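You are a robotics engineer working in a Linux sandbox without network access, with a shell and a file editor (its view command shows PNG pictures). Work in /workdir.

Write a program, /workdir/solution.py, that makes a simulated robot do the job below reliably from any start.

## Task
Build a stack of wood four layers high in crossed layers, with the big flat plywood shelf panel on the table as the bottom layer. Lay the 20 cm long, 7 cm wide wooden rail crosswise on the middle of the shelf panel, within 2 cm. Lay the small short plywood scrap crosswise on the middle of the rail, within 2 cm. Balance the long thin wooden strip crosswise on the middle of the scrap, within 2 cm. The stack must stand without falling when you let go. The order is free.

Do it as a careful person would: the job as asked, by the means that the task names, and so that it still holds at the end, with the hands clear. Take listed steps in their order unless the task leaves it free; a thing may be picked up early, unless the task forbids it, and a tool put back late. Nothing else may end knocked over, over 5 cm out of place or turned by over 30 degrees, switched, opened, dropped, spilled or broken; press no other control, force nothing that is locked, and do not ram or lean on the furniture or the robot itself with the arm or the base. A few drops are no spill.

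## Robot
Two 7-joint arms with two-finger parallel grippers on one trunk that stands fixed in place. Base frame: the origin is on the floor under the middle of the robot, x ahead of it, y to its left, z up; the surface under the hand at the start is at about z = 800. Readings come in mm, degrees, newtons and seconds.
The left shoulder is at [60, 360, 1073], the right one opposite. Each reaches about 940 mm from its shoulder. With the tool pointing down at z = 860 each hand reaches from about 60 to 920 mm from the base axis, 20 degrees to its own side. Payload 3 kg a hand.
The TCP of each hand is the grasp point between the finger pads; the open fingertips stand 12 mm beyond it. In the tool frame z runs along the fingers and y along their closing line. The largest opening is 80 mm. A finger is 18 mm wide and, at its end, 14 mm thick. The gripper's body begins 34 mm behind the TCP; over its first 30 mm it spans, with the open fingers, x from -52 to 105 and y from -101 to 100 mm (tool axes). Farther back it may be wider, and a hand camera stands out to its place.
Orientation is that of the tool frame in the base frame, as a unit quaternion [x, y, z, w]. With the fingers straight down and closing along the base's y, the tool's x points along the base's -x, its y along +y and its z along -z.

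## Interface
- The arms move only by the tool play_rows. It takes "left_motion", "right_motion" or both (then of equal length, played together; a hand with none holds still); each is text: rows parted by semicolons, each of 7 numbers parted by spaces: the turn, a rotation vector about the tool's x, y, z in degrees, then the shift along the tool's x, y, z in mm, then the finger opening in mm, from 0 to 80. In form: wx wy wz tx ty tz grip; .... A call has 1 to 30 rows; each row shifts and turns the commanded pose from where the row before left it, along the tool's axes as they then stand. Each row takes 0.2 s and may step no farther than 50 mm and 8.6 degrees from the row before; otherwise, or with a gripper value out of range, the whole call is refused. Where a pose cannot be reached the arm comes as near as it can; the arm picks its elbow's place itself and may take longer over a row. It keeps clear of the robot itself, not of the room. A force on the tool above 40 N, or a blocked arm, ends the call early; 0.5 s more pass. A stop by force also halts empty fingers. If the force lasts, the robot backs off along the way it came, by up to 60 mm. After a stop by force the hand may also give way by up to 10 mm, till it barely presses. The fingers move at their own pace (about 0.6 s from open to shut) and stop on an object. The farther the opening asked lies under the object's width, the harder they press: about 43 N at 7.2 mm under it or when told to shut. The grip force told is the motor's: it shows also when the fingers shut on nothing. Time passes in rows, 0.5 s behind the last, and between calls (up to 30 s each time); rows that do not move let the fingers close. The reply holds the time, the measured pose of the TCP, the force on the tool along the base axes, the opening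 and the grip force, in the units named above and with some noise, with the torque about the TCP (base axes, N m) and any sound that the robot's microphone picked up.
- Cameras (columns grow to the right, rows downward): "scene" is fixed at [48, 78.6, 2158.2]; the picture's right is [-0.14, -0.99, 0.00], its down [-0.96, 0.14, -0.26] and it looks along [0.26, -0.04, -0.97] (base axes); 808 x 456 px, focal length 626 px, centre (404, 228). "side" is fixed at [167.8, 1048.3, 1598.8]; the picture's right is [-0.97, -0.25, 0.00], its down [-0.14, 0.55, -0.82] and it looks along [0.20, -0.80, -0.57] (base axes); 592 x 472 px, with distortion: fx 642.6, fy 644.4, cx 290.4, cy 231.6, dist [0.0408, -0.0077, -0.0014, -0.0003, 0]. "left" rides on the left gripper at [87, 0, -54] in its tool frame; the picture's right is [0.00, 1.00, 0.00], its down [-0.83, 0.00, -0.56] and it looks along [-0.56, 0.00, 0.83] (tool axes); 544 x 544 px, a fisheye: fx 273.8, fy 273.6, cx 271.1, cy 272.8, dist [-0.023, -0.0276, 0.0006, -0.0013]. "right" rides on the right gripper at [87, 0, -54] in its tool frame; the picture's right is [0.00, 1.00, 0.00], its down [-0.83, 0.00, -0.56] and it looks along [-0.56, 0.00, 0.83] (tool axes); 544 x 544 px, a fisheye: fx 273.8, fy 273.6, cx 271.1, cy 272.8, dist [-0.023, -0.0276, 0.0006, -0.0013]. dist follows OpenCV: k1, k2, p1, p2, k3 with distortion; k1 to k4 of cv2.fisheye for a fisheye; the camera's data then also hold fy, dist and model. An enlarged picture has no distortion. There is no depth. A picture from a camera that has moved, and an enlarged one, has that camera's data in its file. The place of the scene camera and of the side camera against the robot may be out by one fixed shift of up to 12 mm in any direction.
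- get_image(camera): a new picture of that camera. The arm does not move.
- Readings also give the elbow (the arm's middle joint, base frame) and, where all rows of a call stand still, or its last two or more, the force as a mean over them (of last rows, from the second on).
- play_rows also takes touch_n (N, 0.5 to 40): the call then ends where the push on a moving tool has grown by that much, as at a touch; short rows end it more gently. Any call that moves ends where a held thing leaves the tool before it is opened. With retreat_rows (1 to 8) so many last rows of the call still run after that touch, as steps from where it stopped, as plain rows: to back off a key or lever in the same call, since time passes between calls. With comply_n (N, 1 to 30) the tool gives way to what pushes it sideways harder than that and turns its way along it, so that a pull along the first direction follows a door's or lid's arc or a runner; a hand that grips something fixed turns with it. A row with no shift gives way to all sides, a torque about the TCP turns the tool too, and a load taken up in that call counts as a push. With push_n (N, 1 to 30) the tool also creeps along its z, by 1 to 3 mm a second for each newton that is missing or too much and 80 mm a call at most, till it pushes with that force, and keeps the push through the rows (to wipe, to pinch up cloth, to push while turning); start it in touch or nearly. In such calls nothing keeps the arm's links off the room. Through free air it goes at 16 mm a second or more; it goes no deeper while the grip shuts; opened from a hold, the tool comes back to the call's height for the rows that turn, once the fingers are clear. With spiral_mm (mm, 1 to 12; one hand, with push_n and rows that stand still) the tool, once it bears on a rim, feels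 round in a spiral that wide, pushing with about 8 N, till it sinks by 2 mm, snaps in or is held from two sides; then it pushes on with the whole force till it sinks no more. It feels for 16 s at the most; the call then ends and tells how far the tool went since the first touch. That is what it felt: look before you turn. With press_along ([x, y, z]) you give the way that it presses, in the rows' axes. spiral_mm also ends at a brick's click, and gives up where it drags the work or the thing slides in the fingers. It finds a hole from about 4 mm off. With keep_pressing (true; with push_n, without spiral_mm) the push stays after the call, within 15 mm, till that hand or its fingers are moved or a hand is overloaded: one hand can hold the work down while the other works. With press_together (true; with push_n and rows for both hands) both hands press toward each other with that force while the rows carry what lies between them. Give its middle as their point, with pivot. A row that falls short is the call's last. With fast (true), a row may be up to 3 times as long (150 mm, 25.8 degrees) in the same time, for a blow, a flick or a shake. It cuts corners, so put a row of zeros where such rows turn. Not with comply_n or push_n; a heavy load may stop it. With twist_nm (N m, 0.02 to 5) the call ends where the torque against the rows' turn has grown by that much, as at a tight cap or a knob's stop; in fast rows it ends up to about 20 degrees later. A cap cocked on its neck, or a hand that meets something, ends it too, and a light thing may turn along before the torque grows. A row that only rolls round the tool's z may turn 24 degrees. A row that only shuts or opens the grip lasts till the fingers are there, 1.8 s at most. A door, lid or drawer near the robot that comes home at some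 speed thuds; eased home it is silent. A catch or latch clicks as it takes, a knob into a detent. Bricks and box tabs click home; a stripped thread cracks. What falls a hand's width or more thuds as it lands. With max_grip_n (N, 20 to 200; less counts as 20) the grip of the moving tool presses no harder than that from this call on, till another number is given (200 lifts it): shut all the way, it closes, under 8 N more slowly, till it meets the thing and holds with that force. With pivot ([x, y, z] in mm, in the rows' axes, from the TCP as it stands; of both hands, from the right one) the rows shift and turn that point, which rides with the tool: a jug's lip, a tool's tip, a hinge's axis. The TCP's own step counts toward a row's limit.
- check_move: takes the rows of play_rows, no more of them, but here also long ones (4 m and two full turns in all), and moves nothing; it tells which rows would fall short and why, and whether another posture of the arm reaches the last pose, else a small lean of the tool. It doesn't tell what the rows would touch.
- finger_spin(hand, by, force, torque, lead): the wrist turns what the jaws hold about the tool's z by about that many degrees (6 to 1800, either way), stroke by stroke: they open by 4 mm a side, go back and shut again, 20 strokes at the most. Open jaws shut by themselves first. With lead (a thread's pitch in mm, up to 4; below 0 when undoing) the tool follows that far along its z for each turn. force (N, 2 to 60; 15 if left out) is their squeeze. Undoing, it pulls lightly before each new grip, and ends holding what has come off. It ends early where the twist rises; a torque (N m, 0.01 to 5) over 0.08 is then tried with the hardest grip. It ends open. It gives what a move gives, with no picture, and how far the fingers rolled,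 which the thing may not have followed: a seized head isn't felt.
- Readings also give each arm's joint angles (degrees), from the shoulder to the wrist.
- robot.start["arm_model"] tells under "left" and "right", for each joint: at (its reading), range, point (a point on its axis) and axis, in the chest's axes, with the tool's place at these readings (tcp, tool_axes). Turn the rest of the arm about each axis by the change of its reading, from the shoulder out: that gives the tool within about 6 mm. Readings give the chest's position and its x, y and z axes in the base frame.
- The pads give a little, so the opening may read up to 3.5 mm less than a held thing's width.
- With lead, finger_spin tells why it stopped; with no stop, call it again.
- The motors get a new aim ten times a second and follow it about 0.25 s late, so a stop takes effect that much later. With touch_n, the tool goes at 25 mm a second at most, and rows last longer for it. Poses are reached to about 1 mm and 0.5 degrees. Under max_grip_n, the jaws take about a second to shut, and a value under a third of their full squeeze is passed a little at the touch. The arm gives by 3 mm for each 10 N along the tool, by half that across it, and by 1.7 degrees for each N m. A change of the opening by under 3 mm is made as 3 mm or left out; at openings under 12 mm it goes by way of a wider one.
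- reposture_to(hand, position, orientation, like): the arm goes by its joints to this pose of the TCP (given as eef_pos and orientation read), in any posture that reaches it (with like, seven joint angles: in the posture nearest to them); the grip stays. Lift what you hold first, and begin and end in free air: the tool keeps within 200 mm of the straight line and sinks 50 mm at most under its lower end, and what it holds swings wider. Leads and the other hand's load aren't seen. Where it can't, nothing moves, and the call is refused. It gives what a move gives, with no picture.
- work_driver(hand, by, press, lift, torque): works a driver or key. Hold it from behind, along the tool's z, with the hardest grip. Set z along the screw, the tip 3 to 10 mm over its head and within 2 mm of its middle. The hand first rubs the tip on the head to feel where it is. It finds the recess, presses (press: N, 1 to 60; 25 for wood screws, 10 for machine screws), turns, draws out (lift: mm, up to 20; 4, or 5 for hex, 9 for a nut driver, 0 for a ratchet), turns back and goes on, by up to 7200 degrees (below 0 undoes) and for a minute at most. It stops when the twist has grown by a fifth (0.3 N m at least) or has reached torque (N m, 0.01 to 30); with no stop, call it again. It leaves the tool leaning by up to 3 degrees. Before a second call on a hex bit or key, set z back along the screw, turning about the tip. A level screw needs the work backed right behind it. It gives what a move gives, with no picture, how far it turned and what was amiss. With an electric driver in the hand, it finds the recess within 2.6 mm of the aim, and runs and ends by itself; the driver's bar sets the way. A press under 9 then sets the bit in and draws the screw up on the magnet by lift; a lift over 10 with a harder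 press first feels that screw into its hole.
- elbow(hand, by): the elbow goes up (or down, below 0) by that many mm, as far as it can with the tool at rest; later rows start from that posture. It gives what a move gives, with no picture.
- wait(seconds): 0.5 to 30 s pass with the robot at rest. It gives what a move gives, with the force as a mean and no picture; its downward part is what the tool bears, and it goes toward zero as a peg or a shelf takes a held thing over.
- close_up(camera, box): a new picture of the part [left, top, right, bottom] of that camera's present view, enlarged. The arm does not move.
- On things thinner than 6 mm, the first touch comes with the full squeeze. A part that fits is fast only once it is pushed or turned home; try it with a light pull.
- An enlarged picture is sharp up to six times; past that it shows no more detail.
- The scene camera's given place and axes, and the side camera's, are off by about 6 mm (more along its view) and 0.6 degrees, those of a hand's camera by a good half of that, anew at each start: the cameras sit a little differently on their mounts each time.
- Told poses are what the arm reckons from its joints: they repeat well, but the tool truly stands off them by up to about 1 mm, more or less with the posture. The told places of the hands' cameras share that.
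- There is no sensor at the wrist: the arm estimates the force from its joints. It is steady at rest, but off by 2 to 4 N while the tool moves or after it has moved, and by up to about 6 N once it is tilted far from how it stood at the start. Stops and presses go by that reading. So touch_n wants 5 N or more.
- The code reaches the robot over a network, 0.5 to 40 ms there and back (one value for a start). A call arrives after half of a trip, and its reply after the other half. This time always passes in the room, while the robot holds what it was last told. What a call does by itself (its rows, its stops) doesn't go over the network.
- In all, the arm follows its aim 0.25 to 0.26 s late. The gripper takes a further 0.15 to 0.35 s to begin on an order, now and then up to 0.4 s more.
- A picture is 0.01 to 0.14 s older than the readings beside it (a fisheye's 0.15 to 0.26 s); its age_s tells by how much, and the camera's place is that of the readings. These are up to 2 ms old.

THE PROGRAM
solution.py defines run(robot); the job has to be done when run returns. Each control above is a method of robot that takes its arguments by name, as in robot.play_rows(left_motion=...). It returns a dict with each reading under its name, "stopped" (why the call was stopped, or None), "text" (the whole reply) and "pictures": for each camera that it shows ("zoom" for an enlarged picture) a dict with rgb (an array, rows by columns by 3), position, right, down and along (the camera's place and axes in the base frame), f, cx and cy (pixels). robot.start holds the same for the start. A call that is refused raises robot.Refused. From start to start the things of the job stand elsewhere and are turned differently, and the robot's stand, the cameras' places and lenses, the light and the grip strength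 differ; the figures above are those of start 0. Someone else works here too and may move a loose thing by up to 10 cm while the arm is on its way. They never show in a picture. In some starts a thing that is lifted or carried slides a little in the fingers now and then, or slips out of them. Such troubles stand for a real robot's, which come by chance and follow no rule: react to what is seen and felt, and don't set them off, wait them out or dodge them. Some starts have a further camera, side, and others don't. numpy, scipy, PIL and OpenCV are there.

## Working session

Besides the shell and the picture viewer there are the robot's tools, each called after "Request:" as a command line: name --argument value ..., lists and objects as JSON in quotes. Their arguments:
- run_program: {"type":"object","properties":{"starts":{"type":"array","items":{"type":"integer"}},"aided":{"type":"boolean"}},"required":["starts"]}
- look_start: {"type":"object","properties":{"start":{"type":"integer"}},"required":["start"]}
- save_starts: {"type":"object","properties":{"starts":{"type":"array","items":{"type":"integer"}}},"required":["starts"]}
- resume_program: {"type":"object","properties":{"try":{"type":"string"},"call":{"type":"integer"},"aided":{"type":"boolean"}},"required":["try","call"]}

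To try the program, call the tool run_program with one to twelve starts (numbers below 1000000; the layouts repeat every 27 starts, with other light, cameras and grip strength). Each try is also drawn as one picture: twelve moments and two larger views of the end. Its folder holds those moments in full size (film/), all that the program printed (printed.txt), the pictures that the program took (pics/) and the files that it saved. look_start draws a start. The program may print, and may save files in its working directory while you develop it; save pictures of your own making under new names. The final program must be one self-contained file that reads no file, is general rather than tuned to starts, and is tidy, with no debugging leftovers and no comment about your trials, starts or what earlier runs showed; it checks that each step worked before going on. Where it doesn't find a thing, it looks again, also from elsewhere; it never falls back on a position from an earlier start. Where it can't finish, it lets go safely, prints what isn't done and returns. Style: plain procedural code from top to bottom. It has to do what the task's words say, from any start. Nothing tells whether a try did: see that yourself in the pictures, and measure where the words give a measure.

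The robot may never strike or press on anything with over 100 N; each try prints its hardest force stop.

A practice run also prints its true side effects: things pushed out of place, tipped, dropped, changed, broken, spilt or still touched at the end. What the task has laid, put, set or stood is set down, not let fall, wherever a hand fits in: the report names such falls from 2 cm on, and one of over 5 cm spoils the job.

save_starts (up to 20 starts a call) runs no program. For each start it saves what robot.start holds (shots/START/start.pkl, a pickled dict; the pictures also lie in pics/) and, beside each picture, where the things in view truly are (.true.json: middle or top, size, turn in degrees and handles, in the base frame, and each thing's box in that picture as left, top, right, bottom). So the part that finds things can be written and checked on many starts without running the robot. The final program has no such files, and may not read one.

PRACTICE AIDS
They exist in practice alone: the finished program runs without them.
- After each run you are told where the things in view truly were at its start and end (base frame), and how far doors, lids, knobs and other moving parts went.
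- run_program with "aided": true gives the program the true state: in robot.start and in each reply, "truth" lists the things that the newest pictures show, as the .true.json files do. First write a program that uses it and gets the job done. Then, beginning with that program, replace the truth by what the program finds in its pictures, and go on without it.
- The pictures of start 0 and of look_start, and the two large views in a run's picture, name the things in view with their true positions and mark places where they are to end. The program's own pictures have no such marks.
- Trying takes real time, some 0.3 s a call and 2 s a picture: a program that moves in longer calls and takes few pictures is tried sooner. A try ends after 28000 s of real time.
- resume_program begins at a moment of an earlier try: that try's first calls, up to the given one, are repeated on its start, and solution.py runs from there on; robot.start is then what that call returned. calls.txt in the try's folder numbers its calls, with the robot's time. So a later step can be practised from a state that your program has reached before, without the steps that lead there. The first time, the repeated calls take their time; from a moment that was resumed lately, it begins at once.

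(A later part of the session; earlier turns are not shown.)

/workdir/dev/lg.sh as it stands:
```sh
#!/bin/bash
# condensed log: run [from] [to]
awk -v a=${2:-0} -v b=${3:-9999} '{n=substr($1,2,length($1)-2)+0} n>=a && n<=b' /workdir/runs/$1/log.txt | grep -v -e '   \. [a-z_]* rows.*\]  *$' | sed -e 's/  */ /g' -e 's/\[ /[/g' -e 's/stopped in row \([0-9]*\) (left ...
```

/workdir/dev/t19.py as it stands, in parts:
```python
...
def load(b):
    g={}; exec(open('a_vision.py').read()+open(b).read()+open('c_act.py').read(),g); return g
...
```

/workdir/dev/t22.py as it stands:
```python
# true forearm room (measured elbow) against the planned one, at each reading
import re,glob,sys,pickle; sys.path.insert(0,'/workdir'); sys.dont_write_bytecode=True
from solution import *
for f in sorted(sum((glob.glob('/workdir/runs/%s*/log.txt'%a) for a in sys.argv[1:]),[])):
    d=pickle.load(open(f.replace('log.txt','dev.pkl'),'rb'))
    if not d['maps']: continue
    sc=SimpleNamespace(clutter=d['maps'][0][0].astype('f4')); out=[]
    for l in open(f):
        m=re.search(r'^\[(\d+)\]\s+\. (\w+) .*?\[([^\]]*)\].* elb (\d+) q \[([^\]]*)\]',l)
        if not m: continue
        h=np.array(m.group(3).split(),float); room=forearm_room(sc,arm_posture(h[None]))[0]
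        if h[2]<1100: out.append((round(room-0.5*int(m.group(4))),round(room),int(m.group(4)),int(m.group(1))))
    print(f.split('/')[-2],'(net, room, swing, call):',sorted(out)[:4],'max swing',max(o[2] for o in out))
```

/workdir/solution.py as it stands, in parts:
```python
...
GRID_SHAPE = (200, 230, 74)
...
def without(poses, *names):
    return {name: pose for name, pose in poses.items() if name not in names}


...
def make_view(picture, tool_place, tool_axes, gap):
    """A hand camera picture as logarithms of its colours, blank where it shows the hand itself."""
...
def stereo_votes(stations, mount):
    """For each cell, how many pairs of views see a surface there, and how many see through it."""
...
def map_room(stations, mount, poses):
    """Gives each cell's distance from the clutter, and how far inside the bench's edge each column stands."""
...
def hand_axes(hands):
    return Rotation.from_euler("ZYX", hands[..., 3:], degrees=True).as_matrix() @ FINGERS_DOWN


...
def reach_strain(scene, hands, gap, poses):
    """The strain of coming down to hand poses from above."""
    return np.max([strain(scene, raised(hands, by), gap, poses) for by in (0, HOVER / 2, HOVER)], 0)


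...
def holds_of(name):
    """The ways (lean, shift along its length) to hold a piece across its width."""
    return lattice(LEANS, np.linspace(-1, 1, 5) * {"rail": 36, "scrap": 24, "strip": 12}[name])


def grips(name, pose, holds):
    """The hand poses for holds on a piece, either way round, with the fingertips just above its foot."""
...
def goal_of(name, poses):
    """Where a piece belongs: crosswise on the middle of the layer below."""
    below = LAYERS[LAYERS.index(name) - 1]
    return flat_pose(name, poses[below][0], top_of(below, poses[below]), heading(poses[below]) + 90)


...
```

Request:
run_program --starts '[25,21,183,8,137,0]' --aided true

```text
start 25: the program ran to its end; ended at 408 s after 236 calls; force stops 0; side effects: none; picture: runs/032_start25/film.png
truly, at the start (base frame, mm): fir rail middle [485.0, 298.0, 809.0], turned -180.0 degrees; plywood shelf panel middle [360.0, -170.0, 809.0], turned 90.0 degrees; plywood scrap middle [718.0, 362.0, 809.0], turned 180.0 degrees; fir trim strip middle [349.0, 361.0, 806.0], turned 180.0 degrees; beige impact driver square bit middle [677.0, 42.0, 1008.0], turned to 0.0 degrees (shut 0.0, open 360.0); brad nailer middle [556.0, 59.0, 966.0], turned 78.0 degrees; beige brad nailer trigger middle [550.0, 31.0, 960.0], slid to -0.0 (shut 0.0, open 7.0); beige impact driver direction switch middle [733.0, -61.0, 971.0], slid to 4.0 (shut -4.0, open 4.0); impact driver middle [738.0, -61.0, 942.0], turned 120.0 degrees; beige impact driver trigger middle [735.0, -57.0, 949.0], slid to -0.0 (shut 0.0, open 7.0); beige brad nailer depth dial middle [597.0, 149.0, 1068.0], turned to 90.0 degrees (shut 0.0, open 180.0); screw carton first flap middle [728.0, 147.0, 1030.0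], turned to 55.0 degrees (shut 0.0, open 170.0); beige brad nailer safety tip middle [582.0, 182.0, 1058.0], slid to -0.0 (shut 0.0, open 7.0); pack two right latch middle [584.0, 1.0, 824.0], turned to -0.0 degrees (shut 0.0, open 8.0); glue bottle middle [645.0, -56.0, 817.0], turned -12.0 degrees; glue bottle cap middle [659.0, 10.0, 817.0], turned -12.0 degrees
truly, at the end (base frame, mm): fir rail middle [360.0, -169.0, 827.0], turned 180.0 degrees; plywood shelf panel middle [360.0, -170.0, 809.0], turned 90.0 degrees; plywood scrap middle [361.0, -169.0, 845.0], turned 90.0 degrees; fir trim strip middle [361.0, -168.0, 860.0], turned 180.0 degrees; beige brad nailer trigger middle [550.0, 31.0, 960.0], slid to -0.0 (shut 0.0, open 7.0); brad nailer middle [556.0, 59.0, 966.0], turned 78.0 degrees; pack two left latch middle [506.0, 17.0, 824.0], turned to -0.0 degrees (shut 0.0, open 8.0); battery pack middle [545.0, 9.0, 821.0], turned 78.0 degrees; pack two right latch middle [584.0, 1.0, 824.0], turned to -0.0 degrees (shut 0.0, open 8.0); beige brad nailer depth dial middle [597.0, 149.0, 1068.0], turned to 90.0 degrees (shut 0.0, open 180.0); beige impact driver square bit middle [677.0, 42.0, 1008.0], turned to 0.0 degrees (shut 0.0, open 360.0); beige brad nailer safety tip middle [582.0, 182.0, 1058.0], slid to -0.0 (shut 0.0, open 7.0); glue bottle middle [645.0, -56.0, 817.0], turned -12.0 degrees; tape measure middle [515.0, 165.0, 833.0], turned 160.0 degrees; glue bottle cap middle [659.0, 10.0, 817.0], turned -12.0 degrees; beige impact driver trigger middle [735.0, -57.0, 949.0], slid to -0.0 (shut 0.0, open 7.0)
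truly, parts that move: beige impact driver square bit turns from 0 (shut) to 360 (open) degrees: 0 at the start, 0 to 0 on the way, 0 at the end; beige brad nailer trigger slides from 0 (shut) to 7 (open) mm: -0 at the start, -0 to -0 on the way, -0 at the end; beige impact driver direction switch slides from -4 (shut) to 4 (open) mm: 4 at the start, 4 to 4 on the way, 4 at the end; beige impact driver trigger slides from 0 (shut) to 7 (open) mm: -0 at the start, -0 to -0 on the way, -0 at the end; beige brad nailer depth dial turns from 0 (shut) to 180 (open) degrees: 90 at the start, 90 to 90 on the way, 90 at the end; screw carton first flap turns from 0 (shut) to 170 (open) degrees: 55 at the start, 55 to 55 on the way, 55 at the end; beige brad nailer safety tip slides from 0 (shut) to 7 (open) mm: -0 at the start, -0 to -0 on the way, -0 at the end; pack two right latch turns from 0 (shut) to 8 (open) degrees: -0 at the start, -0 to -0 on the way, -0 at the end
The stack stands.
calls 236 surveys 3 real 472

start 21: the program ran to its end; ended at 242 s after 138 calls; force stops 0; side effects: none; picture: runs/032_start21/film.png
truly, at the start (base frame, mm): fir rail middle [320.0, 160.0, 809.0], turned -180.0 degrees; plywood shelf panel middle [360.0, -170.0, 809.0], turned 90.0 degrees; plywood scrap middle [670.0, 311.0, 809.0], turned -180.0 degrees; fir trim strip middle [454.0, 349.0, 806.0], turned -180.0 degrees; brad nailer middle [556.0, 60.0, 966.0], turned 78.0 degrees; beige brad nailer trigger middle [550.0, 32.0, 960.0], slid to -0.0 (shut 0.0, open 7.0); beige brad nailer depth dial middle [597.0, 149.0, 1068.0], turned to 90.0 degrees (shut 0.0, open 180.0); beige brad nailer safety tip middle [582.0, 182.0, 1058.0], slid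 to -0.0 (shut 0.0, open 7.0); beige impact driver square bit middle [677.0, 42.0, 1008.0], turned to 0.0 degrees (shut 0.0, open 360.0); pack two left latch middle [506.0, 17.0, 824.0], turned to -0.0 degrees (shut 0.0, open 8.0); battery pack middle [545.0, 9.0, 821.0], turned 78.0 degrees; pack two right latch middle [584.0, 1.0, 824.0], turned to -0.0 degrees (shut 0.0, open 8.0); screw carton lid middle [656.0, 217.0, 1035.0], turned to 147.1 degrees (shut 0.0, open 175.0); tape measure middle [515.0, 165.0, 833.0], turned 160.0 degrees; screw carton first flap middle [728.0, 148.0, 1030.0], turned to 55.0 degrees (shut 0.0, open 170.0); impact driver middle [738.0, -61.0, 942.0], turned 121.0 degrees
truly, at the end (base frame, mm): fir rail middle [360.0, -171.0, 827.0], turned -180.0 degrees; plywood shelf panel middle [360.0, -170.0, 809.0], turned 90.0 degrees; plywood scrap middle [358.0, -173.0, 845.0], turned 90.0 degrees; fir trim strip middle [358.0, -174.0, 860.0], turned 180.0 degrees; beige brad nailer trigger middle [550.0, 32.0, 960.0], slid to -0.0 (shut 0.0, open 7.0); brad nailer middle [556.0, 60.0, 966.0], turned 78.0 degrees; pack two left latch middle [506.0, 17.0, 824.0], turned to -0.0 degrees (shut 0.0, open 8.0); battery pack middle [545.0, 9.0, 821.0], turned 78.0 degrees; pack two right latch middle [584.0, 1.0, 824.0], turned to -0.0 degrees (shut 0.0, open 8.0); beige brad nailer depth dial middle [597.0, 149.0, 1068.0], turned to 90.0 degrees (shut 0.0, open 180.0); beige impact driver square bit middle [677.0, 42.0, 1008.0], turned to 0.0 degrees (shut 0.0, open 360.0); glue bottle middle [645.0, -55.0, 817.0], turned -12.0 degrees; beige brad nailer safety tip middle [582.0, 182.0, 1058.0], slid to -0.0 (shut 0.0, open 7.0); tape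 measure middle [515.0, 165.0, 833.0], turned 160.0 degrees; beige impact driver direction switch middle [733.0, -61.0, 971.0], slid to 4.0 (shut -4.0, open 4.0); glue bottle cap middle [659.0, 11.0, 817.0], turned -12.0 degrees
truly, parts that move: beige brad nailer trigger slides from 0 (shut) to 7 (open) mm: -0 at the start, -0 to -0 on the way, -0 at the end; beige brad nailer depth dial turns from 0 (shut) to 180 (open) degrees: 90 at the start, 90 to 90 on the way, 90 at the end; beige brad nailer safety tip slides from 0 (shut) to 7 (open) mm: -0 at the start, -0 to -0 on the way, -0 at the end; beige impact driver square bit turns from 0 (shut) to 360 (open) degrees: 0 at the start, 0 to 0 on the way, 0 at the end; pack two left latch turns from 0 (shut) to 8 (open) degrees: -0 at the start, -0 to -0 on the way, -0 at the end; pack two right latch turns from 0 (shut) to 8 (open) degrees: -0 at the start, -0 to -0 on the way, -0 at the end; screw carton lid turns from 0 (shut) to 175 (open) degrees: 147.1 at the start, 147.1 to 147.1 on the way, 147.1 at the end; screw carton first flap turns from 0 (shut) to 170 (open) degrees: 55 at the start, 55 to 55 on the way, 55 at the end
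The stack stands.
calls 138 surveys 1 real 280

start 183: the program ran to its end; ended at 287 s after 164 calls; force stops 0; side effects: none; picture: runs/032_start183/film.png
truly, at the start (base frame, mm): fir rail middle [320.0, 160.0, 809.0], turned -180.0 degrees; plywood shelf panel middle [360.0, -170.0, 809.0], turned 90.0 degrees; plywood scrap middle [670.0, 311.0, 809.0], turned -180.0 degrees; fir trim strip middle [454.0, 349.0, 806.0], turned -180.0 degrees; brad nailer middle [556.0, 60.0, 966.0], turned 78.0 degrees; beige brad nailer trigger middle [550.0, 32.0, 960.0], slid to -0.0 (shut 0.0, open 7.0); beige brad nailer depth dial middle [597.0, 149.0, 1068.0], turned to 90.0 degrees (shut 0.0, open 180.0); beige brad nailer safety tip middle [582.0, 182.0, 1058.0], slid to -0.0 (shut 0.0, open 7.0); beige impact driver square bit middle [677.0, 42.0, 1008.0], turned to 0.0 degrees (shut 0.0, open 360.0); pack two left latch middle [506.0, 17.0, 824.0], turned to -0.0 degrees (shut 0.0, open 8.0); battery pack middle [545.0, 9.0, 821.0], turned 78.0 degrees; pack two right latch middle [584.0, 1.0, 824.0], turned to -0.0 degrees (shut 0.0, open 8.0); screw carton lid middle [656.0, 217.0, 1035.0], turned to 147.1 degrees (shut 0.0, open 175.0); tape measure middle [515.0, 165.0, 833.0], turned 160.0 degrees; screw carton first flap middle [728.0, 148.0, 1030.0], turned to 55.0 degrees (shut 0.0, open 170.0); beige impact driver trigger middle [736.0, -56.0, 949.0], slid to -0.0 (shut 0.0, open 7.0)
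truly, at the end (base frame, mm): fir rail middle [361.0, -171.0, 827.0], turned 180.0 degrees; plywood shelf panel middle [360.0, -170.0, 809.0], turned 90.0 degrees; plywood scrap middle [361.0, -172.0, 845.0], turned 90.0 degrees; fir trim strip middle [361.0, -173.0, 860.0], turned 180.0 degrees; beige brad nailer trigger middle [550.0, 32.0, 960.0], slid to -0.0 (shut 0.0, open 7.0); brad nailer middle [556.0, 60.0, 966.0], turned 78.0 degrees; pack two left latch middle [506.0, 17.0, 824.0], turned to -0.0 degrees (shut 0.0, open 8.0); battery pack middle [545.0, 9.0, 821.0], turned 78.0 degrees; pack two right latch middle [584.0, 1.0, 824.0], turned to -0.0 degrees (shut 0.0, open 8.0); beige brad nailer depth dial middle [597.0, 149.0, 1068.0], turned to 90.0 degrees (shut 0.0, open 180.0); beige impact driver square bit middle [677.0, 42.0, 1008.0], turned to 0.0 degrees (shut 0.0, open 360.0); glue bottle middle [645.0, -55.0, 817.0], turned -12.0 degrees; beige brad nailer safety tip middle [582.0, 182.0, 1058.0], slid to -0.0 (shut 0.0, open 7.0); tape measure middle [515.0, 165.0, 833.0], turned 160.0 degrees; beige impact driver direction switch middle [733.0, -61.0, 971.0], slid to 4.0 (shut -4.0, open 4.0); glue bottle cap middle [659.0, 11.0, 817.0], turned -12.0 degrees
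truly, parts that move: beige brad nailer trigger slides from 0 (shut) to 7 (open) mm: -0 at the start, -0 to -0 on the way, -0 at the end; beige brad nailer depth dial turns from 0 (shut) to 180 (open) degrees: 90 at the start, 90 to 90 on the way, 90 at the end; beige brad nailer safety tip slides from 0 (shut) to 7 (open) mm: -0 at the start, -0 to -0 on the way, -0 at the end; beige impact driver square bit turns from 0 (shut) to 360 (open) degrees: 0 at the start, 0 to 0 on the way, 0 at the end; pack two left latch turns from 0 (shut) to 8 (open) degrees: -0 at the start, -0 to -0 on the way, -0 at the end; pack two right latch turns from 0 (shut) to 8 (open) degrees: -0 at the start, -0 to -0 on the way, -0 at the end; screw carton lid turns from 0 (shut) to 175 (open) degrees: 147.1 at the start, 147.1 to 147.1 on the way, 147.1 at the end; screw carton first flap turns from 0 (shut) to 170 (open) degrees: 55 at the start, 55 to 55 on the way, 55 at the end
The stack stands.
calls 164 surveys 2 real 340

start 8: the program ran to its end; ended at 289 s after 164 calls; force stops 0; side effects: none; picture: runs/032_start8/film.png
truly, at the start (base frame, mm): fir rail middle [411.0, 186.0, 809.0], turned -180.0 degrees; plywood shelf panel middle [369.0, -170.0, 809.0], turned -88.0 degrees; plywood scrap middle [759.0, 414.0, 809.0], turned -180.0 degrees; fir trim strip middle [410.0, 344.0, 806.0], turned -180.0 degrees; brad nailer middle [606.0, 110.0, 966.0], turned 78.0 degrees; beige brad nailer trigger middle [600.0, 82.0, 960.0], slid to -0.0 (shut 0.0, open 7.0); beige brad nailer depth dial middle [647.0, 199.0, 1068.0], turned to 90.0 degrees (shut 0.0, open 180.0); beige impact driver square bit middle [727.0, 92.0, 1008.0], turned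 to 0.0 degrees (shut 0.0, open 360.0); beige brad nailer safety tip middle [632.0, 232.0, 1058.0], slid to -0.0 (shut 0.0, open 7.0); pack two left latch middle [556.0, 67.0, 824.0], turned to -0.0 degrees (shut 0.0, open 8.0); battery pack middle [595.0, 59.0, 821.0], turned 78.0 degrees; screw carton lid middle [706.0, 267.0, 1035.0], turned to 147.1 degrees (shut 0.0, open 175.0); beige impact driver trigger middle [786.0, -6.0, 949.0], slid to -0.0 (shut 0.0, open 7.0); impact driver middle [788.0, -11.0, 942.0], turned 121.0 degrees; screw carton first flap middle [778.0, 198.0, 1030.0], turned to 55.0 degrees (shut 0.0, open 170.0); tape measure middle [565.0, 215.0, 833.0], turned 160.0 degrees
truly, at the end (base frame, mm): fir rail middle [368.0, -170.0, 827.0], turned -178.0 degrees; plywood shelf panel middle [369.0, -170.0, 809.0], turned -88.0 degrees; plywood scrap middle [369.0, -166.0, 845.0], turned 92.0 degrees; fir trim strip middle [368.0, -165.0, 860.0], turned -177.0 degrees; beige brad nailer trigger middle [600.0, 82.0, 960.0], slid to -0.0 (shut 0.0, open 7.0); brad nailer middle [606.0, 110.0, 966.0], turned 78.0 degrees; pack two left latch middle [556.0, 67.0, 824.0], turned to -0.0 degrees (shut 0.0, open 8.0); battery pack middle [595.0, 59.0, 821.0], turned 78.0 degrees; glue bottle middle [695.0, -5.0, 817.0], turned -12.0 degrees; beige brad nailer depth dial middle [647.0, 199.0, 1068.0], turned to 90.0 degrees (shut 0.0, open 180.0); beige impact driver square bit middle [727.0, 92.0, 1008.0], turned to 0.0 degrees (shut 0.0, open 360.0); tape measure middle [565.0, 215.0, 833.0], turned 160.0 degrees; beige brad nailer safety tip middle [632.0, 232.0, 1058.0], slid to -0.0 (shut 0.0, open 7.0); glue bottle cap middle [709.0, 61.0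, 817.0], turned -12.0 degrees; beige impact driver trigger middle [786.0, -6.0, 949.0], slid to -0.0 (shut 0.0, open 7.0); impact driver middle [788.0, -11.0, 942.0], turned 121.0 degrees
truly, parts that move: beige brad nailer trigger slides from 0 (shut) to 7 (open) mm: -0 at the start, -0 to -0 on the way, -0 at the end; beige brad nailer depth dial turns from 0 (shut) to 180 (open) degrees: 90 at the start, 90 to 90 on the way, 90 at the end; beige impact driver square bit turns from 0 (shut) to 360 (open) degrees: 0 at the start, 0 to 0 on the way, 0 at the end; beige brad nailer safety tip slides from 0 (shut) to 7 (open) mm: -0 at the start, -0 to -0 on the way, -0 at the end; pack two left latch turns from 0 (shut) to 8 (open) degrees: -0 at the start, -0 to -0 on the way, -0 at the end; screw carton lid turns from 0 (shut) to 175 (open) degrees: 147.1 at the start, 147.1 to 147.1 on the way, 147.1 at the end; beige impact driver trigger slides from 0 (shut) to 7 (open) mm: -0 at the start, -0 to -0 on the way, -0 at the end; screw carton first flap turns from 0 (shut) to 170 (open) degrees: 55 at the start, 55 to 55 on the way, 55 at the end
The stack stands.
calls 164 surveys 2 real 356

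start 137: the program ran to its end; ended at 223 s after 120 calls; force stops 0; side effects: none; picture: runs/032_start137/film.png
truly, at the start (base frame, mm): fir rail middle [413.0, 324.0, 809.0], turned -180.0 degrees; plywood shelf panel middle [410.0, -120.0, 809.0], turned 90.0 degrees; plywood scrap middle [639.0, 304.0, 809.0], turned 180.0 degrees; fir trim strip middle [522.0, 417.0, 806.0], turned 180.0 degrees; brad nailer middle [606.0, 109.0, 966.0], turned 78.0 degrees; beige brad nailer trigger middle [600.0, 81.0, 960.0], slid to -0.0 (shut 0.0, open 7.0); beige brad nailer depth dial middle [647.0, 199.0, 1068.0], turned to 90.0 degrees (shut 0.0, open 180.0); beige brad nailer safety tip middle [632.0, 232.0, 1058.0], slid to -0.0 (shut 0.0, open 7.0); pack two left latch middle [556.0, 67.0, 824.0], turned to -0.0 degrees (shut 0.0, open 8.0); battery pack middle [595.0, 59.0, 821.0], turned 78.0 degrees; beige impact driver square bit middle [727.0, 92.0, 1008.0], turned to 0.0 degrees (shut 0.0, open 360.0); tape measure middle [565.0, 215.0, 833.0], turned 160.0 degrees; screw carton lid middle [706.0, 267.0, 1035.0], turned to 147.1 degrees (shut 0.0, open 175.0); glue bottle middle [695.0, -6.0, 817.0], turned -12.0 degrees; beige impact driver trigger middle [785.0, -7.0, 949.0], slid to -0.0 (shut 0.0, open 7.0); glue bottle cap middle [709.0, 60.0, 817.0], turned -12.0 degrees
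truly, at the end (base frame, mm): fir rail middle [412.0, -120.0, 827.0], turned 180.0 degrees; plywood shelf panel middle [410.0, -120.0, 809.0], turned 90.0 degrees; plywood scrap middle [413.0, -117.0, 845.0], turned 90.0 degrees; fir trim strip middle [413.0, -117.0, 860.0], turned -180.0 degrees; beige brad nailer trigger middle [600.0, 81.0, 960.0], slid to -0.0 (shut 0.0, open 7.0); brad nailer middle [606.0, 109.0, 966.0], turned 78.0 degrees; pack two left latch middle [556.0, 67.0, 824.0], turned to -0.0 degrees (shut 0.0, open 8.0); battery pack middle [595.0, 59.0, 821.0], turned 78.0 degrees; beige brad nailer depth dial middle [647.0, 199.0, 1068.0], turned to 90.0 degrees (shut 0.0, open 180.0); beige impact driver square bit middle [727.0, 92.0, 1008.0], turned to 0.0 degrees (shut 0.0, open 360.0); glue bottle middle [695.0, -6.0, 817.0], turned -12.0 degrees; beige brad nailer safety tip middle [632.0, 232.0, 1058.0], slid to -0.0 (shut 0.0, open 7.0); tape measure middle [565.0, 215.0, 833.0], turned 160.0 degrees; glue bottle cap middle [709.0, 60.0, 817.0], turned -12.0 degrees; beige impact driver trigger middle [785.0, -7.0, 949.0], slid to -0.0 (shut 0.0, open 7.0); impact driver middle [788.0, -11.0, 942.0], turned 120.0 degrees
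truly, parts that move: beige brad nailer trigger slides from 0 (shut) to 7 (open) mm: -0 at the start, -0 to -0 on the way, -0 at the end; beige brad nailer depth dial turns from 0 (shut) to 180 (open) degrees: 90 at the start, 90 to 90 on the way, 90 at the end; beige brad nailer safety tip slides from 0 (shut) to 7 (open) mm: -0 at the start, -0 to -0 on the way, -0 at the end; pack two left latch turns from 0 (shut) to 8 (open) degrees: -0 at the start, -0 to -0 on the way, -0 at the end; beige impact driver square bit turns from 0 (shut) to 360 (open) degrees: 0 at the start, 0 to 0 on the way, 0 at the end; screw carton lid turns from 0 (shut) to 175 (open) degrees: 147.1 at the start, 147.1 to 147.1 on the way, 147.1 at the end; beige impact driver trigger slides from 0 (shut) to 7 (open) mm: -0 at the start, -0 to -0 on the way, -0 at the end; screw carton first flap turns from 0 (shut) to 170 (open) degrees: 55 at the start, 55 to 55 on the way, 55 at the end
The stack stands.
calls 120 surveys 1 real 251

start 0: the program ran to its end; ended at 228 s after 127 calls; force stops 0; side effects: none; picture: runs/032_start0/film.png
truly, at the start (base frame, mm): fir rail middle [306.0, 131.0, 809.0], turned -180.0 degrees; plywood shelf panel middle [360.0, -170.0, 809.0], turned 90.0 degrees; plywood scrap middle [662.0, 325.0, 809.0], turned -180.0 degrees; fir trim strip middle [439.0, 281.0, 806.0], turned -180.0 degrees; brad nailer middle [556.0, 60.0, 966.0], turned 78.0 degrees; beige brad nailer trigger middle [550.0, 32.0, 960.0], slid to -0.0 (shut 0.0, open 7.0); beige impact driver square bit middle [677.0, 42.0, 1008.0], turned to 0.0 degrees (shut 0.0, open 360.0); pack two left latch middle [506.0, 17.0, 824.0], turned to -0.0 degrees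 (shut 0.0, open 8.0); beige brad nailer safety tip middle [582.0, 182.0, 1058.0], slid to -0.0 (shut 0.0, open 7.0); screw carton lid middle [656.0, 217.0, 1035.0], turned to 147.1 degrees (shut 0.0, open 175.0); battery pack middle [545.0, 9.0, 821.0], turned 78.0 degrees; beige brad nailer depth dial middle [597.0, 149.0, 1068.0], turned to 90.0 degrees (shut 0.0, open 180.0); beige impact driver direction switch middle [733.0, -61.0, 971.0], slid to 4.0 (shut -4.0, open 4.0); beige impact driver trigger middle [736.0, -56.0, 949.0], slid to -0.0 (shut 0.0, open 7.0); impact driver middle [738.0, -61.0, 942.0], turned 121.0 degrees; glue bottle middle [645.0, -55.0, 817.0], turned -12.0 degrees
truly, at the end (base frame, mm): fir rail middle [360.0, -171.0, 827.0], turned -180.0 degrees; plywood shelf panel middle [360.0, -170.0, 809.0], turned 90.0 degrees; plywood scrap middle [361.0, -173.0, 845.0], turned 90.0 degrees; fir trim strip middle [360.0, -174.0, 860.0], turned -180.0 degrees; beige brad nailer trigger middle [550.0, 32.0, 960.0], slid to -0.0 (shut 0.0, open 7.0); brad nailer middle [556.0, 60.0, 966.0], turned 78.0 degrees; pack two left latch middle [506.0, 17.0, 824.0], turned to -0.0 degrees (shut 0.0, open 8.0); battery pack middle [545.0, 9.0, 821.0], turned 78.0 degrees; beige brad nailer depth dial middle [597.0, 149.0, 1068.0], turned to 90.0 degrees (shut 0.0, open 180.0); beige impact driver square bit middle [677.0, 42.0, 1008.0], turned to 0.0 degrees (shut 0.0, open 360.0); glue bottle middle [645.0, -55.0, 817.0], turned -12.0 degrees; beige brad nailer safety tip middle [582.0, 182.0, 1058.0], slid to -0.0 (shut 0.0, open 7.0); tape measure middle [515.0, 165.0, 833.0], turned 160.0 degrees; beige impact driver direction switch middle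 [733.0, -61.0, 971.0], slid to 4.0 (shut -4.0, open 4.0); glue bottle cap middle [659.0, 11.0, 817.0], turned -12.0 degrees; beige impact driver trigger middle [736.0, -56.0, 949.0], slid to -0.0 (shut 0.0, open 7.0)
truly, parts that move: beige brad nailer trigger slides from 0 (shut) to 7 (open) mm: -0 at the start, -0 to -0 on the way, -0 at the end; beige impact driver square bit turns from 0 (shut) to 360 (open) degrees: 0 at the start, 0 to 0 on the way, 0 at the end; pack two left latch turns from 0 (shut) to 8 (open) degrees: -0 at the start, -0 to -0 on the way, -0 at the end; beige brad nailer safety tip slides from 0 (shut) to 7 (open) mm: -0 at the start, -0 to -0 on the way, -0 at the end; screw carton lid turns from 0 (shut) to 175 (open) degrees: 147.1 at the start, 147.1 to 147.1 on the way, 147.1 at the end; beige brad nailer depth dial turns from 0 (shut) to 180 (open) degrees: 90 at the start, 90 to 90 on the way, 90 at the end; beige impact driver direction switch slides from -4 (shut) to 4 (open) mm: 4 at the start, 4 to 4 on the way, 4 at the end; beige impact driver trigger slides from 0 (shut) to 7 (open) mm: -0 at the start, -0 to -0 on the way, -0 at the end
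The stack stands.
calls 127 surveys 1 real 265
```

```bash
cd /workdir/dev && for r in 032_start25 032_start183 032_start8; do echo $r; ./lg.sh $r 29 300 190 | grep -v -e 'like off' -e lift_elbow -e ' \. ' -e candidates -e laying -e 'aim True' -e 'take held'; done; python t22.py 032
```

```text
032_start25
[33] confirm rail 0.30 [484.1 298.1 809.5] err(-40.9 45.1 0.5 -2.1) | strip 1.00 [349.6 360.3 806. ] err(0.6 -0.7 0.0 -0.0)
[38] confirm rail 0.35 [484.1 298.1 809.5] err(-45.9 51.1 0.5 -2.1)
[38] inspect False
[71] confirm panel 0.97 [359.2 -169.2 808.8] err(-0.8 0.8 -0.2 -0.0) | rail 0.18 [484.1 298.1 809.5] err(-45.9 51.1 0.5 -2.1) | strip 0.89 [347.9 361.2 806. ] err(-1.1 0.2 0.0 -0.2) | scrap 
[71] survey True mount [-0.98, 0.88, -2.36, -0.44, 0.04, -0.01] panel [359.5 -169.4 808.8] 90 err(-0.5 0.6 -0.2 -0.0) | strip [347.9 361.1 806. ] -0 err(-1.1 0.1 0.0 -0.1) | scrap [716.6 361
[71] plan_step rail cost 7.94 strain 0.00 [515.2 262.1 833.3 -88.3 -10. -4. ] shift [-23. 55.4 0. ]
[80] confirm rail 1.00 [530. 245.9 809.5] err(-0.0 -1.1 0.5 -0.3) | scrap 0.00 [716.6 361.5 809. ] err(-1.4 -0.5 0.0 -0.3)
[80] plan_step rail cost 7.95 strain 0.00 [518.6 258.2 833.3 -73.3 -10. -4. ] shift [-23. 55.4 0. ]
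[86] confirm rail 0.94 [505.1 301.5 809.5] err(0.1 -1.5 0.5 0.5)
[86] slide True
[86] plan_step strip cost 7.60 strain 0.01 [335.8 367.6 827.2 -135.1 -20. -4. ] shift [-8. 0. 0.]
[89] confirm rail 1.00 [505.1 302.3 809.5] err(0.1 -0.7 0.5 1.5) | strip 1.00 [347.6 360.4 806. ] err(-1.4 -1.6 0.0 0.3)
[89] plan_step rail cost 7.55 strain 0.00 [491.5 308. 833.3 -139.5 -10. -4. ] shift [28. 0. 0.]
[92] confirm rail 0.95 [504.7 300.9 809.5] err(-0.3 -2.1 0.5 0.2) | strip 0.75 [349.1 360.9 806. ] err(0.1 -1.1 0.0 0.3)
[92] plan_step strip cost 7.62 strain 0.00 [336.9 367.3 827.2 -134.7 -20. -4. ] shift [-7.4 3.1 0. ]
[95] confirm rail 1.00 [504.5 301.8 809.5] err(-0.5 -1.2 0.5 1.2) | strip 1.00 [347.2 360.3 806. ] err(-1.8 -1.7 0.0 0.2)
[95] plan_step rail cost 7.57 strain 0.00 [491. 307.5 833.3 -139.8 -10. -4. ] shift [28. 0. 0.]
[98] confirm rail 0.95 [504.6 300.6 809.5] err(-0.4 -2.4 0.5 0.3) | strip 0.77 [348.6 360.8 806. ] err(-0.4 -1.2 0.0 0.3)
[98] plan_step strip cost 7.62 strain 0.00 [351.7 347.5 827.2 -149.7 -20. 4. ] shift [-7.4 3.1 0. ]
[100] confirm rail 0.71 [504.5 294.6 809.5] err(-0.5 -8.4 0.5 2.2) | strip 1.00 [348.9 360. 806. ] err(-0.1 -2.0 0.0 0.3)
[100] plan_step rail cost 7.77 strain 0.00 [511.7 281.8 833.3 -123.8 -10. 4. ] shift [-25.9 -10.7 0. ]
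[103] confirm rail 0.97 [504.9 300.6 809.5] err(-0.1 -2.4 0.5 0.2) | strip 0.78 [348.9 360.8 806. ] err(-0.1 -1.2 0.0 0.2)
[144] confirm panel 0.98 [358.9 -169. 808.8] err(-1.1 1.0 -0.2 -0.1) | strip 0.87 [348.1 362. 806. ] err(-0.9 0.0 0.0 0.4) | scrap 0.91 [717.3 361.4 809. ] err(-0.7 -0.6 0.0 -0.2) | rail 0.9
[144] survey True mount [-0.98, 0.88, -2.36, -0.44, 0.04, -0.01] panel [359.2 -169.2 808.8] 90 err(-0.8 0.8 -0.2 -0.1) | strip [348. 361.9 806. ] 0 err(-1.0 -0.1 0.0 0.4) | scrap [716.9 361.
[144] plan_step rail cost 0.45 strain 0.30 [468. 305.7 815. -5.5 0. 0. ] shift None
[148] confirm rail 0.98 [505. 302.9 809.5] err(-0.0 -0.1 0.5 0.3) | strip 1.00 [349. 363.4 806. ] err(0.0 1.4 0.0 -0.5)
[148] plan_step rail cost 0.37 strain 0.27 [469.2 306.5 815. -5.7 0. 0. ] shift None
[168] confirm panel 1.00 [359. -168.5 808.8] err(-1.0 1.5 -0.2 -0.1) | rail 0.91 [358.7 -167.8 827.1] err(-1.3 1.2 0.1 -0.1)
[168] inspect True
[168] carry True
[168] plan_step scrap cost 0.83 strain 0.10 [704.4 365.7 833.7 75.1 38. 4. ] shift [-80. 0. 0.]
[177] confirm scrap 1.00 [716.6 361.3 809. ] err(-1.4 -0.7 0.0 -0.5)
[177] plan_step scrap cost 0.86 strain 0.13 [704.2 365.6 833.7 74.5 38. 4. ] shift [-80. 0. 0.]
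[183] confirm scrap 1.00 [637.4 361.7 809. ] err(-1.6 -0.3 0.0 -0.2)
[183] slide True
[183] plan_step scrap cost 0.11 strain 0.01 [637.4 361.7 815.7 -0.2 -5. -0. ] shift None
[189] confirm scrap 1.00 [638.4 362.6 809. ] err(-0.6 0.6 0.0 0.5)
[189] plan_step scrap cost 0.07 strain 0.02 [638.4 362.6 815.7 0.5 -5. 0. ] shift None
[213] confirm panel 1.00 [359.1 -168.4 808.8] err(-0.9 1.6 -0.2 -0.1) | rail 0.94 [358.7 -167.8 827.1] err(-1.3 1.2 0.1 -0.0) | scrap 1.00 [360.2 -168.1 845.6] err(-0.8 0.9 0.6 -0.3)
[213] inspect True
[213] carry True
[213] plan_step strip cost 0.09 strain 0.00 [349. 363.4 817. -0.5 16. 0. ] shift None
[218] confirm strip 1.00 [348.9 364.4 806. ] err(-0.1 1.4 0.0 0.1)
[218] plan_step strip cost 0.09 strain 0.00 [348.9 364.4 817. 1.1 16. 0. ] shift None
[236] confirm panel 1.00 [359.3 -169.1 808.8] err(-0.7 0.9 -0.2 -0.1) | rail 0.96 [359.2 -168.7 827.1] err(-0.8 0.3 0.1 -0.1) | scrap 1.00 [360.4 -168.7 845.6] err(-0.6 0.3 0.6 -0.3) | strip
[236] inspect True
[236] carry True
032_start183
[35] confirm rail 1.00 [319.5 159.8 809.5] err(-0.5 -0.2 0.5 0.0)
[35] plan_step rail cost 0.03 strain 0.00 [319.5 159.8 816.1 0. 8. 0. ] shift None
[50] confirm panel 1.00 [359.7 -169.7 808.8] err(-0.3 0.3 -0.2 0.1) | rail 1.00 [360.3 -171.3 827.1] err(-0.7 -0.3 0.1 0.1)
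[50] inspect True
[50] carry True
[50] plan_step scrap cost 1.62 strain 0.82 [660.1 325.3 835.1 90. 38. -12. ] shift [-29.7 29.7 0. ]
[59] confirm scrap 0.44 [669.6 310.5 809. ] err(74.6 7.5 0.0 -3.0) | strip 1.00 [453. 348.9 806. ] err(-1.0 -0.1 0.0 0.1)
[70] confirm scrap 0.30 [669.6 310.5 809. ] err(74.6 7.5 0.0 -3.0)
[70] inspect False
[108] confirm panel 0.99 [360.2 -171.5 808.8] err(0.2 -1.5 -0.2 0.1) | rail 0.94 [360.6 -172.4 827.1] err(-0.4 -1.4 0.1 0.1) | scrap 0.13 [669.6 310.5 809. ] err(74.6 7.5 0.0 -3.0) | strip 0
[108] survey True mount [-0.25, 2.61, 4.19, -0.05, -0.3, -0.32] panel [360. -171.1 808.8] 90 err(0.0 -1.1 -0.2 0.0) | rail [360.3 -172.2 827.1] -180 err(-0.7 -1.2 0.1 0.0) | strip [453.5 348
[108] plan_step scrap cost 0.16 strain 0.03 [582.1 301.8 815.7 2.8 -5. 0. ] shift None
[115] confirm scrap 1.00 [594.9 302.1 809. ] err(-0.1 -0.9 0.0 0.2) | strip 1.00 [453.6 348.7 806. ] err(-0.4 -0.3 0.0 -0.1)
[115] plan_step scrap cost 0.11 strain 0.03 [582.9 301.5 815.7 3.2 -5. -0. ] shift None
[138] confirm panel 1.00 [359.5 -169.5 808.8] err(-0.5 0.5 -0.2 0.0) | rail 1.00 [359.9 -171. 827.1] err(-1.1 -0.0 0.1 0.1) | scrap 1.00 [360.7 -172.3 845.6] err(-0.3 -0.3 0.6 0.2)
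[138] inspect True
[138] carry True
[138] plan_step strip cost 0.02 strain 0.00 [453.6 348.7 816.1 -0.1 8. -0. ] shift None
[143] confirm strip 1.00 [453.5 348.6 806. ] err(-0.5 -0.4 0.0 0.1)
[143] plan_step strip cost 0.02 strain 0.00 [453.5 348.6 816.1 0.1 8. 0. ] shift None
[164] confirm panel 1.00 [359.6 -169.6 808.8] err(-0.4 0.4 -0.2 0.0) | rail 1.00 [360.1 -171.2 827.1] err(-0.9 -0.2 0.1 0.3) | scrap 0.97 [360.7 -172.5 845.6] err(-0.3 -0.5 0.6 0.4) | strip 
[164] inspect True
[164] carry True
032_start8
[29] confirm panel 0.95 [368.6 -170. 808.8] err(-0.4 0.0 -0.2 -0.2) | rail 1.00 [410.5 185.5 809.5] err(-0.5 -0.5 0.5 -0.0) | scrap 0.57 [231.3 7.3 826.6] err(-527.7 -406.7 17.6 -88.9) | str
[29] survey True mount [3.49, -2.76, -3.35, -0.08, -0.32, 0.03] panel [367.9 -169.2 808.8] 92 err(-1.1 0.8 -0.2 -0.3) | rail [410.2 186.2 809.5] -0 err(-0.8 0.2 0.5 -0.1) | strip [408.9 344.
[29] plan_step rail cost 0.07 strain 0.00 [410.2 186.2 816.1 -0.1 8. 0. ] shift None
[32] confirm rail 1.00 [411.7 185.8 809.5] err(0.7 -0.2 0.5 -0.2)
[32] plan_step rail cost 0.02 strain 0.00 [411.7 185.8 816.1 -0.2 8. 0. ] shift None
[47] confirm panel 0.98 [368.6 -168.8 808.8] err(-0.4 1.2 -0.2 -0.3) | rail 1.00 [367.7 -169.8 827.1] err(-0.3 0.2 0.1 0.3)
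[47] inspect True
[47] carry True
[47] plan_step scrap cost 0.81 strain 0.08 [744.8 414.6 833.7 90. 38. 4. ] shift [-60. 0. 0.]
[57] confirm scrap 1.00 [758.4 414.2 809. ] err(-0.6 0.2 0.0 -0.2)
[57] plan_step scrap cost 0.83 strain 0.08 [745.3 415.1 833.7 89.8 38. 4. ] shift [-60. 0. 0.]
[63] confirm scrap 1.00 [699.7 415.3 809. ] err(-0.3 0.3 0.0 -0.2)
[63] slide True
[63] plan_step scrap cost 0.15 strain 0.01 [687.7 415.3 816.4 -0.2 -10. -0. ] shift None
[73] confirm scrap 1.00 [702.6 414. 809. ] err(2.6 -1.0 0.0 0.0)
[73] plan_step scrap cost 0.12 strain 0.01 [690.6 414. 816.4 0. -10. -0. ] shift None
[97] confirm panel 0.99 [368.1 -168.6 808.8] err(-0.9 1.4 -0.2 -0.3) | rail 1.00 [367.3 -169.7 827.1] err(-0.7 0.3 0.1 0.2) | scrap 1.00 [368.5 -165.9 845.6] err(-0.5 0.1 0.6 0.1)
[97] inspect True
[97] carry True
[97] plan_step strip cost 0.02 strain 0.00 [408.9 344.5 816.1 -0.2 8. 0. ] shift None
[102] confirm strip 0.34 [408.9 344.5 806. ] err(-13.1 78.5 0.0 -0.2)
[106] confirm strip 0.26 [408.9 344.5 806. ] err(-13.1 78.5 0.0 -0.2)
[106] inspect False
[133] confirm panel 0.93 [368.2 -168.6 808.8] err(-0.8 1.4 -0.2 -0.2) | rail 0.96 [367.3 -168.2 827.1] err(-0.7 1.8 0.1 0.3) | strip 0.13 [408.9 344.5 806. ] err(-13.1 78.5 0.0 -0.2) | scrap
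[133] survey True mount [3.49, -2.76, -3.35, -0.08, -0.32, 0.03] panel [367.8 -168.9 808.8] 92 err(-1.2 1.1 -0.2 -0.3) | rail [367.1 -168.4 827.1] -178 err(-0.9 1.6 0.1 0.4) | scrap [368.2 -
[133] plan_step strip cost 0.07 strain 0.00 [421.2 266.3 816.1 -0.4 8. -0. ] shift None
[144] confirm strip 1.00 [423. 265.3 806. ] err(1.0 -0.7 0.0 -0.5)
[144] plan_step strip cost 0.02 strain 0.00 [423. 265.3 816.1 -0.5 8. 0. ] shift None
[164] confirm panel 0.99 [368.3 -168.5 808.8] err(-0.7 1.5 -0.2 -0.3) | rail 0.96 [367.5 -170. 827.1] err(-0.5 -0.0 0.1 0.1) | scrap 1.00 [368.6 -165.6 845.6] err(-0.4 0.4 0.6 0.0) | strip 1
[164] inspect True
[164] carry True
032_start0 (net, room, swing, call): [(33, 35, 3, 73), (33, 35, 4, 69), (33, 35, 4, 71), (34, 36, 3, 72)] max swing 57
032_start137 (net, room, swing, call): [(31, 35, 8, 73), (32, 36, 8, 71), (33, 36, 7, 76), (36, 40, 8, 74)] max swing 31
032_start183 (net, room, swing, call): [(41, 43, 4, 58), (56, 62, 11, 113), (57, 58, 3, 112), (61, 62, 1, 114)] max swing 25
032_start21 (net, room, swing, call): [(22, 23, 2, 77), (23, 24, 2, 76), (28, 30, 4, 62), (32, 42, 19, 72)] max swing 23
032_start25 (net, room, swing, call): [(41, 42, 2, 180), (46, 47, 2, 179), (46, 47, 2, 190), (47, 47, 1, 188)] max swing 49
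032_start8 (net, room, swing, call): [(35, 49, 29, 71), (47, 48, 1, 74), (48, 48, 1, 77), (48, 49, 1, 72)] max swing 44
```

```bash
cd /workdir/dev && cat > t24.py <<'E'
import sys,pickle; sys.path.insert(0,'/workdir'); sys.dont_write_bytecode=True
from solution import *
d=pickle.load(open('/workdir/runs/032_start25/dev.pkl','rb'))
P=[p for p in d['pics'] if 39<=p['n']<=71]; print([(p['n'],p['hand'].round()) for p in P])
after=[p for p in d['pics'] if p['n']>71][0]; poses,mount=after['poses'],after['mount']
views=[make_view(p['pic'],p['hand'][:3],hand_axes(p['hand']),p['gap']) for p in P]
stations=[views[i:i+3] for i in range(0,len(views),3)]
c,b=map_room(stations,mount,poses)
solid,empty=stereo_votes(stations,mount)
pickle.dump((c,b,poses,solid,empty),open('m25.pkl','wb'))
def hm(c):
    f=c<=0; h=np.where(f.any(-1),GRID_SHAPE[2]-np.argmax(f[...,::-1],-1),0)
    return cv2.resize(cv2.applyColorMap((h*3.4).astype('u1')[::-1,::-1],cv2.COLORMAP_JET),None,fx=3,fy=3,interpolation=cv2.INTER_NEAREST)
cv2.imwrite('m1.png',np.hstack([hm(d['maps'][0][0].astype('f4')),hm(c)]))
sc=SimpleNamespace(clutter=c,bench=b,poses=poses)
goal=goal_of('rail',poses); lay=grips('rail',goal,holds_of('rail')); print(reach_strain(sc,lay,80,without(poses,'rail')).round(1))
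take=grips('rail',poses['rail'],holds_of('rail')); print(reach_strain(sc,take,80,without(poses,'rail')).round(1))
E
python t24.py
```

```text
[(40, array([ 420.,  331., 1216.,   -0.,    0.,   -0.])), (42, array([ 370.,  317., 1216.,    0.,   -0.,    0.])), (44, array([ 407.,  282., 1216.,   -0.,   -0.,   -0.])), (49, array([ 440.,  -17., 1216.,   20.,    0.,    0.])), (52, array([ 391.,  -31., 1216.,   20.,   -0.,    0.])), (54, array([ 427.,  -66., 1216.,   20.,   -0.,    0.])), (60, array([ 688.,  341., 1216.,   10.,   -0.,    0.])), (62, array([ 640.,  327., 1216.,   10.,   -0.,    0.])), (64, array([ 674.,  291., 1216.,   10.,    0.,   -0.])), (67, array([ 738.,  424., 1217.,  -90.,   -0.,   -0.])), (69, array([ 689.,  411., 1216.,  -90.,    0.,    0.])), (71, array([ 725.,  375., 1216.,  -90.,    0.,    0.]))]
[[11.6 11.9 12.2 14.2 11.8 10.  10.3 11.5 14.1 11.2  8.2  9.7  9.4 11.4  8.9  8.4  8.7  8.2  9.5  7.6 10.4  9.   9.7  7.9  7.1 10.3  9.6 12.1  9.1  7.5  9.9 12.5 13.2  9.5  8.5]
 [ 7.5  8.9  9.2 10.2 11.6  7.3  8.1  8.2  9.  10.9  7.   7.7  9.   9.2  9.7  6.8  9.8 10.5  8.7  8.4  8.6 12.  10.7 10.1  9.2 11.4 15.1 10.  11.5 12.7 14.7 15.2 11.4 14.8 14.4]]
[[19.5 23.8 26.  20.  10.7 15.6 20.  19.9 14.3  6.4 15.1 21.  16.9 10.4  4.  16.1 22.4 16.4  7.6  2.9 19.2 21.2 13.5  6.2 10.  21.7 20.3 12.1 23.1 45.4 23.3 23.1 42.5 56.1 61.3]
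 [39.  19.4 12.  20.2 21.5 16.   6.7 12.7 20.6 19.9  7.4  5.9 14.7 22.1 17.7  4.5  7.6 16.4 22.4 16.1  5.2 12.7 18.1 19.8 15.3 12.2 21.5 27.6 25.5 21.3 32.9 40.7 44.3 44.6 38.7]]
```

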